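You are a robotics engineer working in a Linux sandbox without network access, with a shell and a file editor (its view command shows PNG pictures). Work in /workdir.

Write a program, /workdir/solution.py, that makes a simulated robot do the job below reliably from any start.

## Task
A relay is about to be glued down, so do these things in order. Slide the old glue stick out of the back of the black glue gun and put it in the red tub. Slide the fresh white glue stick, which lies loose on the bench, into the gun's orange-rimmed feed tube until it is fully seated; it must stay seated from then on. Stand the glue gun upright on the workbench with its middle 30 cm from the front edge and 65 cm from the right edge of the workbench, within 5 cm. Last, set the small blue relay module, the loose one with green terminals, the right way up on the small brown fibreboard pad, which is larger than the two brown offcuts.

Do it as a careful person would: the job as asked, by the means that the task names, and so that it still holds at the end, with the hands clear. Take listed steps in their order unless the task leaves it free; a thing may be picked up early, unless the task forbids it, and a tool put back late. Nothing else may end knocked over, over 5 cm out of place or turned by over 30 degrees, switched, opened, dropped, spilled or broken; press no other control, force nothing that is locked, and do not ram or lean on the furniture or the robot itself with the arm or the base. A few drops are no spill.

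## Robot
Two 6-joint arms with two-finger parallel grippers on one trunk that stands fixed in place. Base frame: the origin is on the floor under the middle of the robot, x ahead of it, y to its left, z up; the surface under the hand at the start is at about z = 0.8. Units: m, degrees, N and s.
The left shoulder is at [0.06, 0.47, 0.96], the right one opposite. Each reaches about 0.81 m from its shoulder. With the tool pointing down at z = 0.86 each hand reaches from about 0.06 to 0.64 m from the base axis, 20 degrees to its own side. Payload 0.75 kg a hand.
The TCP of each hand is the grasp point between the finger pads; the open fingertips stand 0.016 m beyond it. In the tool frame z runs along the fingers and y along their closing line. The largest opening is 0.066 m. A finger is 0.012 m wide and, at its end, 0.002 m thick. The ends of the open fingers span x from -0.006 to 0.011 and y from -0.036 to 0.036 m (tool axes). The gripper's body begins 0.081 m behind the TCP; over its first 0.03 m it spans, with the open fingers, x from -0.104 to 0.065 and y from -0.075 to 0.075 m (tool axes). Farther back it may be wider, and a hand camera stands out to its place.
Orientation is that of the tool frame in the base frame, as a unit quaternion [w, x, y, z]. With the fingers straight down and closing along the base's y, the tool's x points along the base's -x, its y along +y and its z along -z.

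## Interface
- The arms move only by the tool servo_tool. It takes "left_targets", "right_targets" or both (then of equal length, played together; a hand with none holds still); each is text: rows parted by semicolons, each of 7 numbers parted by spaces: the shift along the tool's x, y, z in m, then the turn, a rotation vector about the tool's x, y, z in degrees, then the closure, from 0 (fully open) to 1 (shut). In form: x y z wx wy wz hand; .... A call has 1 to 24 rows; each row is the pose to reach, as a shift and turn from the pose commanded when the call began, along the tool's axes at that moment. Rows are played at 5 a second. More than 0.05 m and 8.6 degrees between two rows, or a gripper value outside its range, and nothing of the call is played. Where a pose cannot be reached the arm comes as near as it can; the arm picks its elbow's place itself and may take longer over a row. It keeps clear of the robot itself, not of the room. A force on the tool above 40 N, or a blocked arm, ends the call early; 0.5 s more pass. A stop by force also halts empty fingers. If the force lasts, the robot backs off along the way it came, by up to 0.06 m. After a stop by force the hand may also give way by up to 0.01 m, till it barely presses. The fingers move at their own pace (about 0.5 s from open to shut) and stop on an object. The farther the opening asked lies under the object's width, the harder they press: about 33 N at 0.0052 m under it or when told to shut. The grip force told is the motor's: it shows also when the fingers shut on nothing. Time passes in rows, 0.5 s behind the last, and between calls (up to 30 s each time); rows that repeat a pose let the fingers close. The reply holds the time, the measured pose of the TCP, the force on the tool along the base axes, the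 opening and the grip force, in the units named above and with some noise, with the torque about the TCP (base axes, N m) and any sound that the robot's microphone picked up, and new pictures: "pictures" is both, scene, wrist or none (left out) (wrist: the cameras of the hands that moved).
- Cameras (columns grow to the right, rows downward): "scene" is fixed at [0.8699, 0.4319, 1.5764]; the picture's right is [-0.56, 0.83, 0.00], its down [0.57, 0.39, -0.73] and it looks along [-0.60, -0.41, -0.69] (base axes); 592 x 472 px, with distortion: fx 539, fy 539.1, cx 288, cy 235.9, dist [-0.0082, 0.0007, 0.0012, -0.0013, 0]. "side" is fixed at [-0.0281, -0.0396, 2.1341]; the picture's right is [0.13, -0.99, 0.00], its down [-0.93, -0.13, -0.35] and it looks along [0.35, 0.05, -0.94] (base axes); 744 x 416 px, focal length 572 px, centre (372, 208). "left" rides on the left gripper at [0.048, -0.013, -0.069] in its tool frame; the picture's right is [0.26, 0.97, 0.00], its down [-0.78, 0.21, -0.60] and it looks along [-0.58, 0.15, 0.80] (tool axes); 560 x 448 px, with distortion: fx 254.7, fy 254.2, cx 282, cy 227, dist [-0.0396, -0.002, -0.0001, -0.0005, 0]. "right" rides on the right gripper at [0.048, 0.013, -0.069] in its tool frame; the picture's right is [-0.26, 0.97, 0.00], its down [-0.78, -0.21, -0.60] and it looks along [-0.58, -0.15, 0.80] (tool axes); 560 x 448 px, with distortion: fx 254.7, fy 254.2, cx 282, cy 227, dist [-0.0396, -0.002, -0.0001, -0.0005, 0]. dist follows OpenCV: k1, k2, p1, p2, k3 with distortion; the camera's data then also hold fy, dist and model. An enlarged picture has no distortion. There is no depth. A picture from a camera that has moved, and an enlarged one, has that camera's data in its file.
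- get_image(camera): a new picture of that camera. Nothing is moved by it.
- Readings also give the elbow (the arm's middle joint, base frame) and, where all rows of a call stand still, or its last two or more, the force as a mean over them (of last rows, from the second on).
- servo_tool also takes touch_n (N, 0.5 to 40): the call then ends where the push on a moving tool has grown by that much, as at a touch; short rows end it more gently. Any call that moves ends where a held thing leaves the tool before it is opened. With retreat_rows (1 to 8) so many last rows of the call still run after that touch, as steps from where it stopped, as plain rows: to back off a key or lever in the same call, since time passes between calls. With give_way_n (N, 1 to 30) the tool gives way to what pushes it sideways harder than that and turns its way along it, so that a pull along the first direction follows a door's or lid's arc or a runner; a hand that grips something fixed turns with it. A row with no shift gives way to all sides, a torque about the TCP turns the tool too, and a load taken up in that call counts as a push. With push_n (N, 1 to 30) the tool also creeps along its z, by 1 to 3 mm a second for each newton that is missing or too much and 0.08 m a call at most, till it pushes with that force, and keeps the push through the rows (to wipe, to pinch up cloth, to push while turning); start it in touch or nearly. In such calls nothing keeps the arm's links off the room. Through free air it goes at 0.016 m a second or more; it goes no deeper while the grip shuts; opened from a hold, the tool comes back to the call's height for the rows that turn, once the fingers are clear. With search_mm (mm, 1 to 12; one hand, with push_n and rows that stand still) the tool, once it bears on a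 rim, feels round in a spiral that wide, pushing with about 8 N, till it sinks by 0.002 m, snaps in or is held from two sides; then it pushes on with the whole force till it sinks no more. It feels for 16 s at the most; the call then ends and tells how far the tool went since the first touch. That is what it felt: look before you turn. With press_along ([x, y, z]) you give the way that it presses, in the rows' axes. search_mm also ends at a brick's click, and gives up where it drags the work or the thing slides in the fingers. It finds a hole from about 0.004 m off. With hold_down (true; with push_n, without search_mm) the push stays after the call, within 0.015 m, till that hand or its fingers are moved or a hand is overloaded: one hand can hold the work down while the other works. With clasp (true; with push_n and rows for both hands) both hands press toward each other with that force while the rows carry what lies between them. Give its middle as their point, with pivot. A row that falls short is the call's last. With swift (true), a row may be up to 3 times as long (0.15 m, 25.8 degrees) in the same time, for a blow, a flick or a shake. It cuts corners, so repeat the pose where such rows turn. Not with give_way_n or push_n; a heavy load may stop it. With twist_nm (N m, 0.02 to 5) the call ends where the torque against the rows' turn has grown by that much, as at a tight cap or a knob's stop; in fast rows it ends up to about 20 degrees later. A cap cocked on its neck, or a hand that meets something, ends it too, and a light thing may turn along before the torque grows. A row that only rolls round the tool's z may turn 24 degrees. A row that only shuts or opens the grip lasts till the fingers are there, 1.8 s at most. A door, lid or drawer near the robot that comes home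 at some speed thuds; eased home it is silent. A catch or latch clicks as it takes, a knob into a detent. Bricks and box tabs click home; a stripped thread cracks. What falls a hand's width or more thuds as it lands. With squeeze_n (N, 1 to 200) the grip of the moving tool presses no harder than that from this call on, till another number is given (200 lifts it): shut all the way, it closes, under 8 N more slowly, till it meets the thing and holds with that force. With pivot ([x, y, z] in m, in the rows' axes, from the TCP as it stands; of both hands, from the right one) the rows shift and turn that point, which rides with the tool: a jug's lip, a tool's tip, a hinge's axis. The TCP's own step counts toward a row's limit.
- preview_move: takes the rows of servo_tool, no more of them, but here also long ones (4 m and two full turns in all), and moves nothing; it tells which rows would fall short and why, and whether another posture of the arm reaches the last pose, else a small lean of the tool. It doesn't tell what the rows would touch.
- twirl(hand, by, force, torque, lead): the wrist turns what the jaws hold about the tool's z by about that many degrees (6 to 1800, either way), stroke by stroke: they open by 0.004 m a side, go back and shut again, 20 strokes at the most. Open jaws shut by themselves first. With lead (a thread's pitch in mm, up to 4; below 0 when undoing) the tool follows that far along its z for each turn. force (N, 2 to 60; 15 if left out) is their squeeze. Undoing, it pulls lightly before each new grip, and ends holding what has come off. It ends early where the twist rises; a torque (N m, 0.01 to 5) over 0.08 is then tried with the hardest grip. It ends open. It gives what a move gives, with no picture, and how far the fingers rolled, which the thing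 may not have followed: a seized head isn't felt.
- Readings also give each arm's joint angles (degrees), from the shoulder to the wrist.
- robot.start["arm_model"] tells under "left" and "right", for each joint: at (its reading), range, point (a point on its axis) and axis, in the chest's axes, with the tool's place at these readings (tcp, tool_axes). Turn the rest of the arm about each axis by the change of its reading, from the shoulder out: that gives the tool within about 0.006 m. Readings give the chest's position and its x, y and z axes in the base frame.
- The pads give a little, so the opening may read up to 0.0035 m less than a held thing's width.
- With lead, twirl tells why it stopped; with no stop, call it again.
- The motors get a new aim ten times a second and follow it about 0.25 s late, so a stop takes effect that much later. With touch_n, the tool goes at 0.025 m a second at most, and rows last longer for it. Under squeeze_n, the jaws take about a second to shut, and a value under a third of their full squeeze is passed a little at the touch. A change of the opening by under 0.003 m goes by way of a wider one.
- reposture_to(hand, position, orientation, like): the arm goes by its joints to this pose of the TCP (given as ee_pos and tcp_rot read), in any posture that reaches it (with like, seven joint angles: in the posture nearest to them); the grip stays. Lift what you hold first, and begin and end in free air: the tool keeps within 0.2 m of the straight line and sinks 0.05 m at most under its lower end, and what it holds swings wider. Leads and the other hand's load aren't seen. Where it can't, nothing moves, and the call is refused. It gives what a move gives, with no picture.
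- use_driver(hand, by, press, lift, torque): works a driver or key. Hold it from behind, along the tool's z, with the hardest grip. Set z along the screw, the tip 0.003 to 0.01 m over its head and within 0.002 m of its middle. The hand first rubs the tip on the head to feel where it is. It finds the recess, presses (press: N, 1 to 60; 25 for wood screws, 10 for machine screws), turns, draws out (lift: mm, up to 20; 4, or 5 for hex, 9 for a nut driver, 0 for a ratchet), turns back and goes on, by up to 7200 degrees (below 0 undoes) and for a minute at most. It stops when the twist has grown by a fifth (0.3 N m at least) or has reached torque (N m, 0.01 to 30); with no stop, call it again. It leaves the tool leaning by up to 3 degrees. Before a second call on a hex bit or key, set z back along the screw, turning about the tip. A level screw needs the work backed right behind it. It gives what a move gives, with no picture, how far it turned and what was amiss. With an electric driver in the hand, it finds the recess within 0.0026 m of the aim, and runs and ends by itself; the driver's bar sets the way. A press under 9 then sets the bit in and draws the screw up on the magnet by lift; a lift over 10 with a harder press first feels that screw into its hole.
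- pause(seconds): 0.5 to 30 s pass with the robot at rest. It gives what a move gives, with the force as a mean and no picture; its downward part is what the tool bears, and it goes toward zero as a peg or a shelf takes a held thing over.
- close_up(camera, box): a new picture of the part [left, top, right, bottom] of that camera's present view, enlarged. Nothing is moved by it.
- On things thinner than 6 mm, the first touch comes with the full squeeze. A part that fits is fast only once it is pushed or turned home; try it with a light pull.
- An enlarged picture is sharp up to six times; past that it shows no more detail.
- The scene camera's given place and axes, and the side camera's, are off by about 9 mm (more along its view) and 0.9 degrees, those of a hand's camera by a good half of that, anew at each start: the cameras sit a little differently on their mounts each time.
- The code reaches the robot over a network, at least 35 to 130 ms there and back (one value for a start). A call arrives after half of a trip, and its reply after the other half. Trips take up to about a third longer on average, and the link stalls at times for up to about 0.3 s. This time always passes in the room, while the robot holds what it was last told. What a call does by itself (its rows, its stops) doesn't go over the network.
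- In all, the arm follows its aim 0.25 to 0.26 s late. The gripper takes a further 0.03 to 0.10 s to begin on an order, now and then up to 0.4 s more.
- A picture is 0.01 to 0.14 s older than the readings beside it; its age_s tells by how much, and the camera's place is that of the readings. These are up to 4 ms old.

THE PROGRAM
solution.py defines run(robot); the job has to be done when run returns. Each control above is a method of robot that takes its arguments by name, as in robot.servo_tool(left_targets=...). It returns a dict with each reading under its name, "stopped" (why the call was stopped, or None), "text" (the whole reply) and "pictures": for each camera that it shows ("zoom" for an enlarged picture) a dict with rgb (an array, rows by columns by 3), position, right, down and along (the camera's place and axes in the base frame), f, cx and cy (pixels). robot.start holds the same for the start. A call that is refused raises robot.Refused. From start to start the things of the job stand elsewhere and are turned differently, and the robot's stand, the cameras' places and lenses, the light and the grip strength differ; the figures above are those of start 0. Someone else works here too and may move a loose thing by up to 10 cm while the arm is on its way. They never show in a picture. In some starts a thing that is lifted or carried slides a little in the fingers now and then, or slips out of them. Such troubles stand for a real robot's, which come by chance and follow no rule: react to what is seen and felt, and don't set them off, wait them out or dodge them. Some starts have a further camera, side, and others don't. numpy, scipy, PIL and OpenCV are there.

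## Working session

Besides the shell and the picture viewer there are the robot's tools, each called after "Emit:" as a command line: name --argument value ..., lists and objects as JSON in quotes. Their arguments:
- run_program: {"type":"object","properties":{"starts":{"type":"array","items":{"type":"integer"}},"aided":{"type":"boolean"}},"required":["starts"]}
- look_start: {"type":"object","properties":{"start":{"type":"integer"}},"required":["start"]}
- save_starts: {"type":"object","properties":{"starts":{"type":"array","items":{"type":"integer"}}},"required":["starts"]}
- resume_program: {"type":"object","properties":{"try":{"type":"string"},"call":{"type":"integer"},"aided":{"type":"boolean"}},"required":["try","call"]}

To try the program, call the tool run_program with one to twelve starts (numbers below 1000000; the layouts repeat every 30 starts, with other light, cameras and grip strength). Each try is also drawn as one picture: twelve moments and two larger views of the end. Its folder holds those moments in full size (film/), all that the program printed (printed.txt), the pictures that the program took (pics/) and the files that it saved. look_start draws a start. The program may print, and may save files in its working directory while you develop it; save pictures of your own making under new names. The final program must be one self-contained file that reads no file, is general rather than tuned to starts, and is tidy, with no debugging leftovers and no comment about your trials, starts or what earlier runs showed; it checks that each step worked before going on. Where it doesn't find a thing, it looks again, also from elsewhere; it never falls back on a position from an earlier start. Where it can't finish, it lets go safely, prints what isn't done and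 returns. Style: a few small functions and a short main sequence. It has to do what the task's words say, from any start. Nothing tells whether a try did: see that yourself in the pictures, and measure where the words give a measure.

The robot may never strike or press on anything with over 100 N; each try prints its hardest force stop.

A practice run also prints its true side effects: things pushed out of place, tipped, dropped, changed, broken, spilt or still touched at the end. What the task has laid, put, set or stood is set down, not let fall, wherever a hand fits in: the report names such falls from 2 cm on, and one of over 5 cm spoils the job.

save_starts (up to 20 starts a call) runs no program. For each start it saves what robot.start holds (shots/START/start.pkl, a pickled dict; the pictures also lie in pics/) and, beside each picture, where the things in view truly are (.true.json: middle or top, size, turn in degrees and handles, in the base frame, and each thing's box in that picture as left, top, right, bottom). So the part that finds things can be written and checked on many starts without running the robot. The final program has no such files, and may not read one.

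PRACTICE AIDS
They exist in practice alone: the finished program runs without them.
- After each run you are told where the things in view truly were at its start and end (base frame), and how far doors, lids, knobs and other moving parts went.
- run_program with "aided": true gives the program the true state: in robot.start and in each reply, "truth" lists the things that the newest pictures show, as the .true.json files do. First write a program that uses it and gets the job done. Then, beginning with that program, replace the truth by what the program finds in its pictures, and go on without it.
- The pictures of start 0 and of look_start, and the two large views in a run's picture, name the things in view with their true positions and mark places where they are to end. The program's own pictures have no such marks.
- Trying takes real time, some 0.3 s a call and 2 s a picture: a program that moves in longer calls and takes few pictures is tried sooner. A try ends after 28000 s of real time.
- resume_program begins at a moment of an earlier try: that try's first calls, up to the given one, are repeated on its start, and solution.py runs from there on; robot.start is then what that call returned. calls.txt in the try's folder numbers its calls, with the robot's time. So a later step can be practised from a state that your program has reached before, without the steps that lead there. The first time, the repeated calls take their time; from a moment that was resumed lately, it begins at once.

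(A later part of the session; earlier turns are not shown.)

```bash
cd /workdir && cat mk.sh && cat src/a_head.py src/b_arm.py
```

```text
cat src/*.py dev/spy.py > solution.py
[ "$1" = nopeek ] && sed -i 's/^PEEK = True/PEEK = False/' solution.py
python -m py_compile solution.py
"""Swap the glue gun's stick, stand the gun at its place and set the relay on the pad.

Poses are 4x4 matrices in the base frame; lengths are metres and angles degrees.
"""
import itertools

import cv2
import numpy as np
from numpy.linalg import inv, norm
from scipy import ndimage
from scipy.optimize import least_squares
from scipy.spatial import cKDTree
from scipy.spatial.transform import Rotation

BENCH = 0.8
OVERHEAD = 0.97


class Trouble(Exception):
    """A step did not work."""


# ---------------------------------------------------------------- geometry

def unit(v):
    return v / norm(v, axis=-1, keepdims=True)


def xyz(x, y, z):
    return np.stack(np.broadcast_arrays(x, y, z), -1).astype(float)


def shift(x=0, y=0, z=0):
    step = xyz(x, y, z)
    poses = np.zeros(step.shape[:-1] + (4, 4)) + np.eye(4)
    poses[..., :3, 3] = step
    return poses


def spin(x=0, y=0, z=0):
    turn = xyz(x, y, z)
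    poses = shift(0 * turn[..., 0])
    poses[..., :3, :3] = Rotation.from_rotvec(turn.reshape(-1, 3), degrees=True).as_matrix().reshape(*turn.shape, 3)
    return poses


def every(*choices):
    """All the products of one pose from each choice."""
    poses = np.eye(4)
    for choice in choices:
        poses = poses.reshape(-1, 1, 4, 4) @ choice
    return poses.reshape(-1, 4, 4)


def place(pose):
    return pose[..., :3, 3]


def angles(pose):
    return Rotation.from_matrix(pose[..., :3, :3]).as_rotvec(degrees=True)


def posed(pose, points):
    return points @ pose[..., :3, :3].swapaxes(-1, -2) + (place(pose) if pose.ndim == 2 else place(pose)[:, None])


def bearing(v):
    return np.degrees(np.arctan2(v[..., 1], v[..., 0]))


def between(start, end, share):
    """The pose at that share of the straight way from start to end."""
    return shift(*(share * place(end - start)).T) @ start @ spin(*(share * angles(inv(start) @ end)).T)


def ramp(value, low, high):
    return np.clip((value - low) / (high - low), 0, 1)


class View:
    """A white-balanced picture, with the poses of its camera and of the fingers before it."""

    def __init__(self, picture, hand, mount, white, opening):
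        self.hand, self.camera, self.opening = hand, hand @ mount, opening
        self.rgb = np.float32(picture["rgb"] / white)
        self.focal = np.array([picture["f"], picture.get("fy", picture["f"])])
        self.centre = np.array([picture["cx"], picture["cy"]])
        self.dist, self.layers = picture.get("dist", [0, 0]), {}

    def stretch(self, flat):
        square = np.sum(flat ** 2, -1, keepdims=True)
        return 1 + self.dist[0] * square + self.dist[1] * square ** 2

    def pixels(self, points):
        local = posed(inv(self.camera), points)
        flat = np.clip(local[..., :2] / np.maximum(local[..., 2:], 1e-3), -1.5, 1.5)
        return flat * self.stretch(flat) * self.focal + self.centre

    def rays(self, pixels):
        flat = bent = (pixels - self.centre) / self.focal
        for _ in range(6):
            flat = bent / self.stretch(flat)
        return unit(xyz(*flat.T, 1))

    def sees(self, points):
        """Which points are in the picture and not behind the fingers."""
        eye = posed(inv(self.hand), place(self.camera))
        ray = posed(inv(self.hand), points) - eye
        near, far = (eye + ray * (x - eye[0]) / np.minimum(ray[..., :1], -1e-6) for x in (0.014, -0.008))
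        free = (near[..., 2] > 0.019) | (np.maximum(abs(near[..., 1]), abs(far[..., 1])) < self.opening / 2 - 0.003)
        return free & np.all(abs(2 * self.pixels(points) / self.rgb.shape[1::-1] - 1) < 0.99, -1)

    def sample(self, points, tint=None):
        """The colours at these points, or how well they match a tint."""
        if tint not in self.layers:
            smooth = cv2.GaussianBlur(self.rgb, None, 0.7)
            self.layers[tint] = np.float32(tint(*cv2.split(cv2.cvtColor(smooth, cv2.COLOR_RGB2HSV)))) if tint else smooth
        return cv2.remap(self.layers[tint], np.float32(self.pixels(points)), None, cv2.INTER_LINEAR)


# ---------------------------------------------------------------- arms

UPPER_ARM, FOREARM, HAND, ELBOW_CRANK, FULL_OPENING = 0.30585, 0.3, 0.2, 11.23, 0.066
JOINTS = [0, 1, 3, 4, 5, 6]
FINGERTIPS = np.array([[0.008, -0.0338, 0.0158], [0.008, 0.0338, 0.0158]])
# How far each joint trails its order: degrees, and degrees per metre of the hand's leverage on it.
FRICTION, LEVER_FRICTION = np.array([0.13, 0.4, 0.42, 0.15, 0.15, 0.1]), np.array([0, 1.45, 0, 0, 0, 0])
OWN_SAG, GUN_SAG = np.array([0, 2.8, 1.0, 2.4, 1.0, 0]), np.array([0, 2.0, 1.5, 3.0, 2.0, 0])


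def hand_points(opening):
    """Points on the fingers, the gripper's body and its camera housing, in the tool frame."""
    fingers = [(x * (1 + 1.2 * back), side * (opening / 2 + 0.002 + 0.035 * back), 0.016 - 0.07 * back)
               for back in (0, 0.2, 0.45, 0.7, 1) for x in (-0.006, 0.011) for side in (-1, 1)]
    body = itertools.product((-0.03, 0.02, 0.065), np.linspace(-0.075, 0.075, 5), (-0.081, -0.115))
    housing = itertools.product((-0.104, -0.07), (-0.022, 0.022), (-0.081, -0.115))
    return np.array([*fingers, *body, *housing])


def camera_pose(picture):
    axes = np.column_stack([picture["right"], picture["down"], picture["along"]])
    return shift(*picture["position"]) @ spin(*angles(axes))


class Arm:
    """One arm with its hand camera, moved by way of its joint angles."""

    def __init__(self, robot, side):
        self.robot, self.side, self.sign = robot, side, 1 if side == "left" else -1
        model, self.picture = robot.start["arm_model"][side], robot.start["pictures"][side]
        self.shoulder = np.add(robot.start["chest position"], model["point"][1]).round(3)
        self.limits = np.array(model["range"])[JOINTS].T
        self.order = np.array(model["at"])[JOINTS]
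        self.offsets, self.white, self.closure, self.laden = np.zeros(6), 255.0, 0.0, False
        self.read(robot.start)
        self.told_mount = self.mount = inv(self.pose) @ camera_pose(self.picture)

    def links(self, q):
        """The frames behind the waist, shoulder, elbow, forearm twist, wrist bend and at the TCP."""
        waist, shoulder, elbow, twist, bend, roll = np.transpose(q)
        return list(itertools.accumulate([
            shift(*self.shoulder) @ spin(z=-self.sign * waist), spin(y=shoulder + ELBOW_CRANK),
            shift(z=UPPER_ARM) @ spin(y=elbow - ELBOW_CRANK), spin(z=-self.sign * twist),
            shift(z=FOREARM) @ spin(y=bend), shift(z=HAND) @ spin(z=-self.sign * roll)], np.matmul))

    def forward(self, q):
        return self.links(q)[-1]

    def inverse(self, pose):
        span = place(pose @ shift(z=-HAND)) - self.shoulder
        yaw, length = bearing(span), norm(span, axis=-1)
        rise = np.degrees(np.arcsin(span[..., 2] / length))
        lift, drop = (np.degrees(np.arccos(np.clip((a * a + length ** 2 - b * b) / (2 * a * length), -1, 1)))
                      for a, b in [(UPPER_ARM, FOREARM), (FOREARM, UPPER_ARM)])
        wrist = spin(y=rise - drop - 90) @ spin(z=-yaw) @ pose
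        twist, roll = bearing(wrist[..., 2]), bearing(wrist[..., 2, :2] * [-1, 1])
        bend = np.degrees(np.arccos(np.clip(wrist[..., 2, 2], -1, 1)))
        return np.stack([-self.sign * yaw, 90 - rise - lift - ELBOW_CRANK, lift + drop + ELBOW_CRANK,
                         -self.sign * twist, bend, -self.sign * roll], -1)

    def strain(self, poses):
        """Zero in an easy posture; it grows toward a joint limit, a straight elbow or a straight wrist."""
        q = self.inverse(poses)
        room = np.minimum(q - np.maximum(self.limits[0] + 10, [-90, -90, 40, -110, 15, -180]), self.limits[1] - 10 - q)
        return np.where(room.min(-1) > 0, np.sum(2 * ramp(room, 30, 0) ** 2, -1), np.inf)

    def levers(self, q):
        links = self.links(q)
        return np.stack([np.cross(link[..., :3, axis], place(links[-1] - link))[..., 2]
                         for link, axis in zip(links, (2, 1, 1, 2, 1, 2))], -1) * [1, 1, 1, -self.sign, 1, 1]

    def resting(self, q):
        """The order that holds the arm and its load at these joint angles."""
        return q - self.offsets + (OWN_SAG + self.laden * GUN_SAG) * self.levers(q)

    def friction(self, q):
        return FRICTION + LEVER_FRICTION * abs(self.levers(q))

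    def read(self, reply):
        self.width = reply[self.side + "_width"]
        told = self.forward(np.array(reply[self.side + "_joint angles"])[JOINTS])
        told[:3, 3] = reply[self.side + "_ee_pos"]
        self.q = self.inverse(told) + self.offsets
        self.pose = self.forward(self.q)

    def joints_of(self, picture):
        return self.inverse(camera_pose(picture) @ inv(self.told_mount))

    def view(self, picture):
        return View(picture, self.forward(self.joints_of(picture) + self.offsets), self.mount, self.white, self.width)

    def shoot(self):
        return self.robot.get_image(camera=self.side)["pictures"][self.side]

    def zoom(self, point, span):
        """An enlarged view of so many metres round a point."""
        whole = View(self.picture, self.pose, self.mount, self.white, self.width)
        size = np.array(whole.rgb.shape[1::-1])
        half = size / 2 * np.clip(span / norm(point - place(whole.camera)) * whole.focal[1] / size[1], 0.17, 0.95)
        middle = np.clip(whole.pixels(point), half, size - half)
        box = [int(v) for v in np.r_[middle - half, middle + half]]
        return self.view(self.robot.close_up(camera=self.side, box=box)["pictures"]["zoom"])

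    def play(self, orders, **options):
        for first in range(0, len(orders), 24):
            part = np.array(orders[first:first + 24])
            steps = inv(self.forward(self.order)) @ self.forward(part)
            rows = np.c_[place(steps), angles(steps), np.full(len(part), self.closure)]
            text = ";".join(" ".join(f"{v:.6f}" for v in row) for row in rows)
            reply = self.robot.servo_tool(**{self.side + "_targets": text}, **options)
            self.read(reply)
            self.order = self.resting(self.q) if reply["stopped"] else part[-1]
            if reply["stopped"]:
                raise Trouble(f"the {self.side} arm was stopped: {reply['stopped']}")

    def anchor(self):
        """Order the present pose outright, so that the pose from which rows count is known exactly."""
        order = self.resting(self.q)
        pose = self.forward(order)
        self.read(self.robot.reposture_to(
            hand=self.side, position=place(pose).tolist(), like=np.insert(order, 2, 0).tolist(),
            orientation=Rotation.from_matrix(pose[:3, :3]).as_quat(scalar_first=True).tolist()))
        self.order = order

    def fingers(self, opening, squeeze=200):
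        self.closure = 1 - opening / FULL_OPENING
        self.play([self.order] * 4, squeeze_n=squeeze)

    def travel(self, pose, load=np.empty((0, 3))):
        """Swing to a pose, with the hand and its load raised over everything on the way."""
        way = np.linspace(self.q, self.inverse(pose), 20)
        way = np.vstack([way[0], way, way[-1]])
        points = np.vstack([hand_points(self.width), load])
        for _ in range(4):
            way[1:-1, 1] -= 100 * np.maximum(OVERHEAD - posed(self.forward(way[1:-1]), points)[..., 2].min(1), 0)
        way = np.vstack([self.order, self.resting(way)])
        poses = self.forward(way)
        steps = inv(poses[:-1]) @ poses[1:]
        rows = np.r_[0, np.cumsum(np.maximum(norm(place(steps), axis=1) / 0.04, norm(angles(steps), axis=1) / 7.5))]
        times = np.r_[np.arange(0.5, rows[-1] - 0.3), rows[-1] + np.array([-0.3, 0, 0])]
        self.play(np.transpose([np.interp(times, rows, joint) for joint in way.T]))

    def glide(self, pose, speed=0.05):
        """Go straight to a pose, each joint led by as much as its friction holds it back."""
        length = max(norm(place(pose - self.pose)), 0.004 * norm(angles(inv(self.pose) @ pose)))
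        way = self.inverse(between(self.pose, pose, np.linspace(0, 1, int(5 * length / speed) + 2)[:, None]))
        lead = self.friction(way) * np.clip(np.gradient(way, axis=0) * min(len(way), 4) / 0.1, -1, 1)
        rest = self.resting(way)
        self.play([*(rest + lead), *[rest[-1] + lead[-1]] * 2, rest[-1]])

    def settle(self, pose, point=np.zeros(3), within=0.001):
        """Nudge the three large joints until a point of the tool frame is where that pose has it."""
        boost = np.zeros(3)
        for _ in range(8):
            here = posed(self.pose, point)
            miss = posed(pose, point) - here
            if norm(miss) < within:
                return
            levers = posed(self.forward(self.q + 0.1 * np.eye(3, 6)), point[None])[:, 0] - here
            wanted, before = 0.1 * np.linalg.solve(levers.T, miss), self.q
            way = np.sign(wanted) * (abs(wanted) * norm(levers, axis=1) > 0.03 * within)
            rest = np.r_[self.resting(self.q)[:3] + wanted, self.order[3:]]
            self.play([rest + np.r_[0.7 * way + boost, 0, 0, 0] * self.friction(self.q)] * 4 + [rest])
            LOG.append((self.side, _, wanted, way, boost.copy(), self.q - before, norm(miss)))
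            boost += 0.25 * way * np.clip(1 - (self.q - before)[:3] / wanted, -1, 1)


def matches(views):
    """Features that two pictures share: both pictures' numbers and both rays in camera axes."""
    sift, found = cv2.SIFT_create(contrastThreshold=0.02, enable_precise_upscale=True), []
    features = [sift.detectAndCompute(np.uint8(255 * view.rgb.mean(2) / view.rgb.max()), None) for view in views]
    rays = [view.rays(np.array([key.pt for key in keys])) for view, (keys, _) in zip(views, features)]
    for i, j in itertools.combinations(range(len(views)), 2):
        pairs = cv2.BFMatcher().knnMatch(features[i][1], features[j][1], 2)
        found += [(i, j, rays[i][a.queryIdx], rays[j][a.trainIdx]) for a, b in pairs if a.distance < 0.7 * b.distance]
    return map(np.array, zip(*[f for f in found if norm(f[2] - f[3]) > 0.02]))


def fingertips(arm, pictures):
    """Rays, in camera axes, to the near corners of the open fingertips, which are dark in every picture."""
    brightest = np.max([picture["rgb"] for picture in pictures], 0).mean(2) / arm.white.mean()
    pixels = np.argwhere(ndimage.median_filter(brightest, 3) < 0.55)[:, ::-1]
    view = arm.view(pictures[0])
    sides = np.sign(pixels[:, 0] - view.pixels(place(view.hand))[0])
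    return view.rays(np.array([min(pixels[sides == side], key=lambda p: 0.7 * side * p[0] + p[1]) for side in (-1, 1)]))


def calibrate(arms, shots):
    """Fit each arm's white point, joint offsets and camera mount so that all the pictures agree."""
    for arm in arms:
        colours = np.concatenate([picture["rgb"][::4, ::4].reshape(-1, 3) for picture in shots[arm]])
        arm.white = np.median(colours[colours.mean(1) >= np.percentile(colours.mean(1), 70)], axis=0)
    first, second, ray1, ray2 = matches([arm.view(picture) for arm in arms for picture in shots[arm]])
    joints = {arm: np.array([arm.joints_of(picture) for picture in shots[arm]]) for arm in arms}
    tips = np.array([fingertips(arm, shots[arm]) for arm in arms])
    spread = np.array([0.8, 0.3, 0.4, 3, 2, 3, 0.003, 0.003, 0.006, 0.4, 0.4, 0.2])

    def misses(x, tolerance):
        for arm, error in zip(arms, x.reshape(2, 12) * spread):
            arm.offsets, arm.mount = error[:6], arm.told_mount @ shift(*error[6:9]) @ spin(*error[9:])
        cameras = np.concatenate([arm.forward(joints[arm] + arm.offsets) @ arm.mount for arm in arms])
        base = unit(place(cameras[second] - cameras[first]))
        u, v = (np.einsum("nij,nj->ni", cameras[k, :3, :3], ray) for k, ray in [(first, ray1), (second, ray2)])
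        miss = np.sum(base * np.cross(u, v), 1) / norm(np.c_[np.cross(base, u), np.cross(base, v)], axis=1)
        tips_miss = [unit(posed(inv(arm.mount), FINGERTIPS)) for arm in arms] - tips
        return np.r_[miss / np.hypot(miss, tolerance), tips_miss.ravel() / 0.004, x]

    x = np.zeros(24)
    for tolerance in (0.05, 0.015, 0.005, 0.002):
        x = least_squares(misses, x, args=(tolerance,), max_nfev=20).x
    global RES; RES = misses(x, 0.002)
    return np.sum(abs(misses(x, 0.002)[:len(first)]) < 0.7)
```

```bash
cd /workdir && cat src/c_things.py src/d_sight.py
```

```text
# ---------------------------------------------------------------- things

def near_hue(hue, middle, width):
    return ramp(abs((hue - middle + 180) % 360 - 180), width, 0.6 * width)


def red(hue, saturation, value):
    return near_hue(hue, 2, 16) * ramp(saturation, 0.15, 0.3) * ramp(value, 0.12, 0.2)


def orange(hue, saturation, value):
    return near_hue(hue, 16, 14) * ramp(saturation * value, 0.12, 0.3)


def brown(hue, saturation, value):
    return near_hue(hue, 32, 17) * ramp(saturation, 0.2, 0.3) * ramp(saturation, 0.75, 0.65) * ramp(value, 0.2, 0.3)


def blue(hue, saturation, value):
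    return near_hue(hue, 180, 100) * ramp(saturation, 0.15, 0.35) * ramp(saturation * value, 0.06, 0.12)


def ivory(hue, saturation, value):
    plain = ndimage.minimum_filter((saturation < 0.3) & (value > 0.35), 5)
    return near_hue(hue, 45, 60) * ramp(saturation, 0.01, 0.11) * plain


def black(hue, saturation, value):
    return ramp(value, 0.55, 0.25) * ramp(saturation * value, 0.14, 0.07)


def white(hue, saturation, value):
    return ramp(value, 0.62, 0.78) * ramp(saturation, 0.2, 0.1)


def block(length, width, height):
    ticks = [np.linspace(-size / 2, size / 2, int(size / 0.01) + 2) for size in (length, width, height)]
    return xyz(*np.meshgrid(*ticks)).reshape(-1, 3) + [0, 0, height / 2]


def rod(pose, stations, radii):
    """Points on a round body along the pose's x axis."""
    along = np.union1d(stations, np.arange(stations[0], stations[-1], 0.01))[:, None]
    radius, angle = np.interp(along, stations, radii), np.linspace(0, 2 * np.pi, 16, endpoint=False)
    return posed(pose, xyz(along, radius * np.cos(angle), radius * np.sin(angle)).reshape(-1, 3))


def grid(middle, cells, step):
    ticks = np.arange(-cells, cells + 1) * step
    return middle + xyz(*np.meshgrid(ticks, ticks), 0)


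class Thing:
    """A thing made of convex parts of one tint. Its frame stands on the bench under its middle."""

    def __init__(self, name, tint, parts, grain, grip=None, symmetry=180):
        self.name, self.tint, self.parts, self.grain, self.grip = name, tint, parts, grain, grip
        self.points, self.symmetry, self.pose = np.vstack(parts), symmetry, None
        self.height = self.points[:, 2].max()
        self.radius = norm(self.points[:, :2], axis=1).max()

    def turns(self):
        """The poses that cannot be told from the thing's own."""
        return every(self.pose, spin(z=np.arange(0, 360, self.symmetry)))

    def outline(self, eye, yaw, cells, step):
        """The cells round the thing's middle that it covers when seen from there."""
        mask = np.zeros((2 * cells + 1,) * 2, np.uint8)
        for part in self.parts:
            rays = posed(shift(z=-self.height / 2) @ spin(z=yaw), part) - eye
            corners = (eye[:2] - rays[:, :2] * eye[2] / np.minimum(rays[:, 2:], -0.01)) / step + cells
            cv2.fillConvexPoly(mask, cv2.convexHull(np.int32(16 * corners)), 1, shift=4)
        return np.float32(mask)

    def match(self, views, near, reach, step, yaws):
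        """The score and pose of the best fit of the thing's outline to its tint in the views."""
        cells, slack = int((self.radius + 0.6 * self.height + 0.01) / step), int(reach / step) + 1
        middle = xyz(near[0], near[1], BENCH + self.height / 2)
        floor, rim = grid(middle, cells + slack, step), np.ones((2 * round(1.5 * self.grain / step) + 1,) * 2)
        fit, shown = np.zeros((2, len(yaws), 2 * slack + 1, 2 * slack + 1))
        for view in views:
            seen = np.float32(view.sees(floor))
            tinted = seen * view.sample(floor, self.tint)
            for k, yaw in enumerate(yaws if seen[cells:-cells, cells:-cells].any() else []):
                inside = self.outline(place(view.camera) - middle, yaw, cells, step)
                around = cv2.dilate(inside, rim) - inside
                fit[k] += cv2.matchTemplate(tinted, inside / inside.sum() - around / around.sum(), cv2.TM_CCORR)
                shown[k] += cv2.matchTemplate(seen, inside / inside.sum(), cv2.TM_CCORR)
        scores = fit / (shown + 0.1 * len(views))
        k, row, column = np.unravel_index(scores.argmax(), scores.shape)
        return scores.max(), shift(*floor[cells + row, cells + column, :2], BENCH) @ spin(z=yaws[k])

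    def spot(self, views, centres, reach):
        """Look for the thing round these centres, first coarsely and then finely: its score and pose."""
        yaws = np.arange(0, self.symmetry, 200 * self.grain / self.radius)
        score, pose = max((self.match(views, near, reach, self.grain, yaws) for near in centres), key=lambda fit: fit[0])
        for share in (0.5, 0.2):
            around = bearing(pose[:, 0]) + share * yaws[1] * np.linspace(-2, 2, 9)
            score, pose = self.match(views, place(pose), 5 * share * self.grain, share * self.grain, around)
        return score, pose


class Grip:
    """The ways to pinch a thing about a pose's x axis, each with a cost for how far it departs from square."""

    def __init__(self, axis, rolls, leans, depth, width, opening, heavy=False):
        self.width, self.opening, self.heavy = width, opening, heavy
        self.poses = every(axis, spin(x=rolls), spin(y=180 - np.array(leans)), spin(z=(0, 180)), shift(-0.0025, 0, -depth))
        self.costs = np.array([(roll / max(rolls)) ** 2 + (lean / 40) ** 2 for roll in rolls for lean in leans for _ in "ab"])


STICK_LENGTH, STICK_RADIUS, SEAT_DEPTH = 0.1, 0.0035, 0.062
TIP = shift(STICK_LENGTH / 2, 0, STICK_RADIUS)  # a stick's leading end
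MOUTH = shift(-0.0105, 0, 0.1135) @ spin(y=52)  # x runs into the gun's feed tube
ROUND = np.arange(-180, 180, 15)


def make_gun():
    barrel = rod(MOUTH, [0.002, 0.005, 0.01, 0.025, 0.062, 0.073, 0.092], [0.01, 0.014, 0.016, 0.0173, 0.022, 0.021, 0.013])
    nose = rod(MOUTH, [0.092, 0.122], [0.013, 0.0055])
    handle = rod(MOUTH @ shift(0.043) @ spin(y=89), [0, 0.106], [0.014, 0.014])
    grip = Grip(MOUTH @ shift(0.033), range(-45, 46, 15), (-10, 0, 10, 20), 0.0, 0.036, FULL_OPENING, heavy=True)
    return Thing("glue gun", black, [barrel, nose, handle], 0.005, grip, symmetry=360)


def make_stick(name):
    grip = Grip(TIP @ shift(-0.08), range(-10, 11, 5), range(-40, 51, 10), 0.013, 2 * STICK_RADIUS, 0.024)
    return Thing(name, ivory, [rod(TIP, [-STICK_LENGTH, 0], [STICK_RADIUS] * 2)], 0.002, grip)


def make_relay():
    grip = Grip(shift(z=0.011), range(-10, 11, 5), range(0, 41, 10), 0.011, 0.015, 0.042)
    return Thing("relay", blue, [block(0.042, 0.03, 0.002), block(0.019, 0.015, 0.017)], 0.0025, grip)


def make_tub():
    return Thing("tub", red, [block(0.11, 0.09, 0.04)], 0.005)


def make_pad():
    return Thing("pad", brown, [block(0.08, 0.06, 0.006)], 0.004)


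# ---------------------------------------------------------------- sighting along the feed tube

FINE = 0.0002


def sheet(frame, along, across, slope=0.0):
    """Points on the frame's x-y plane; the rows run along x, sheared by slope."""
    x, y = np.meshgrid(along, across)
    return posed(frame, xyz(x, y + slope * x, 0))


def ring_gauge(view, frame):
    """Where the orange rim lies on the frame's x-y plane: x, y and no slope."""
    ticks = np.arange(-0.02, 0.02, FINE)
    rim = ndimage.binary_opening(view.sample(sheet(frame, ticks, ticks), orange) > 0.5, iterations=2)
    labels, count = ndimage.label(ndimage.binary_dilation(rim, iterations=8))
    for label in sorted(range(1, count + 1), key=lambda label: -np.sum(rim[labels == label])):
        y, x = ticks[np.argwhere(rim & (labels == label))].T
        if 0.012 < np.ptp(y) < 0.019:
            return (x.min() + x.max()) / 2, (y.min() + y.max()) / 2, 0
    raise Trouble("the feed tube's rim is not in sight")


def tip_gauge(view, frame, length=0.048):
    """Where a stick that runs along the frame's x axis ends on its x-y plane: x, y and slope."""
    across, radius = np.arange(-0.018, 0.018, FINE), round(STICK_RADIUS / FINE)

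    def edges(along, slope):
        change = ndimage.gaussian_filter(view.sample(sheet(frame, along, across, slope)), (1.5, 2, 0), order=(1, 0, 0))
        strength = ndimage.maximum_filter1d(np.tanh(norm(change, axis=2) / 0.04), 3, axis=0)
        return np.sqrt(strength[2 * radius:] * strength[:-2 * radius])

    slopes = np.arange(-0.3, 0.3, 0.006)
    scores = np.array([edges(np.arange(-length, 0, 0.001), slope).mean(1) for slope in slopes])
    k, row = np.unravel_index(scores.argmax(), scores.shape)
    along = np.arange(-length, length, 0.0005)
    end = along[np.cumsum(np.minimum(edges(along, slopes[k])[row] / scores.max(), 1) - 0.55).argmax()]
    return end, across[row + radius], slopes[k]


def sighted(views, axis, gauge):
    """A pose corrected by what a gauge reads in views from different sides of its x axis."""
    for _ in range(2):
        turns = spin(x=[bearing(posed(inv(axis), place(view.camera))[1:]) - 90 for view in views])
        read = np.array([gauge(view, axis @ turn) for view, turn in zip(views, turns)])
        (y, y_slope), (z, z_slope) = np.linalg.lstsq(turns[:, 1:3, 1], read[:, 1:], rcond=None)[0]
        axis = axis @ shift(read[:, 0].mean(), y, z) @ spin(*np.degrees([0, -z_slope, y_slope]))
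    return axis
```

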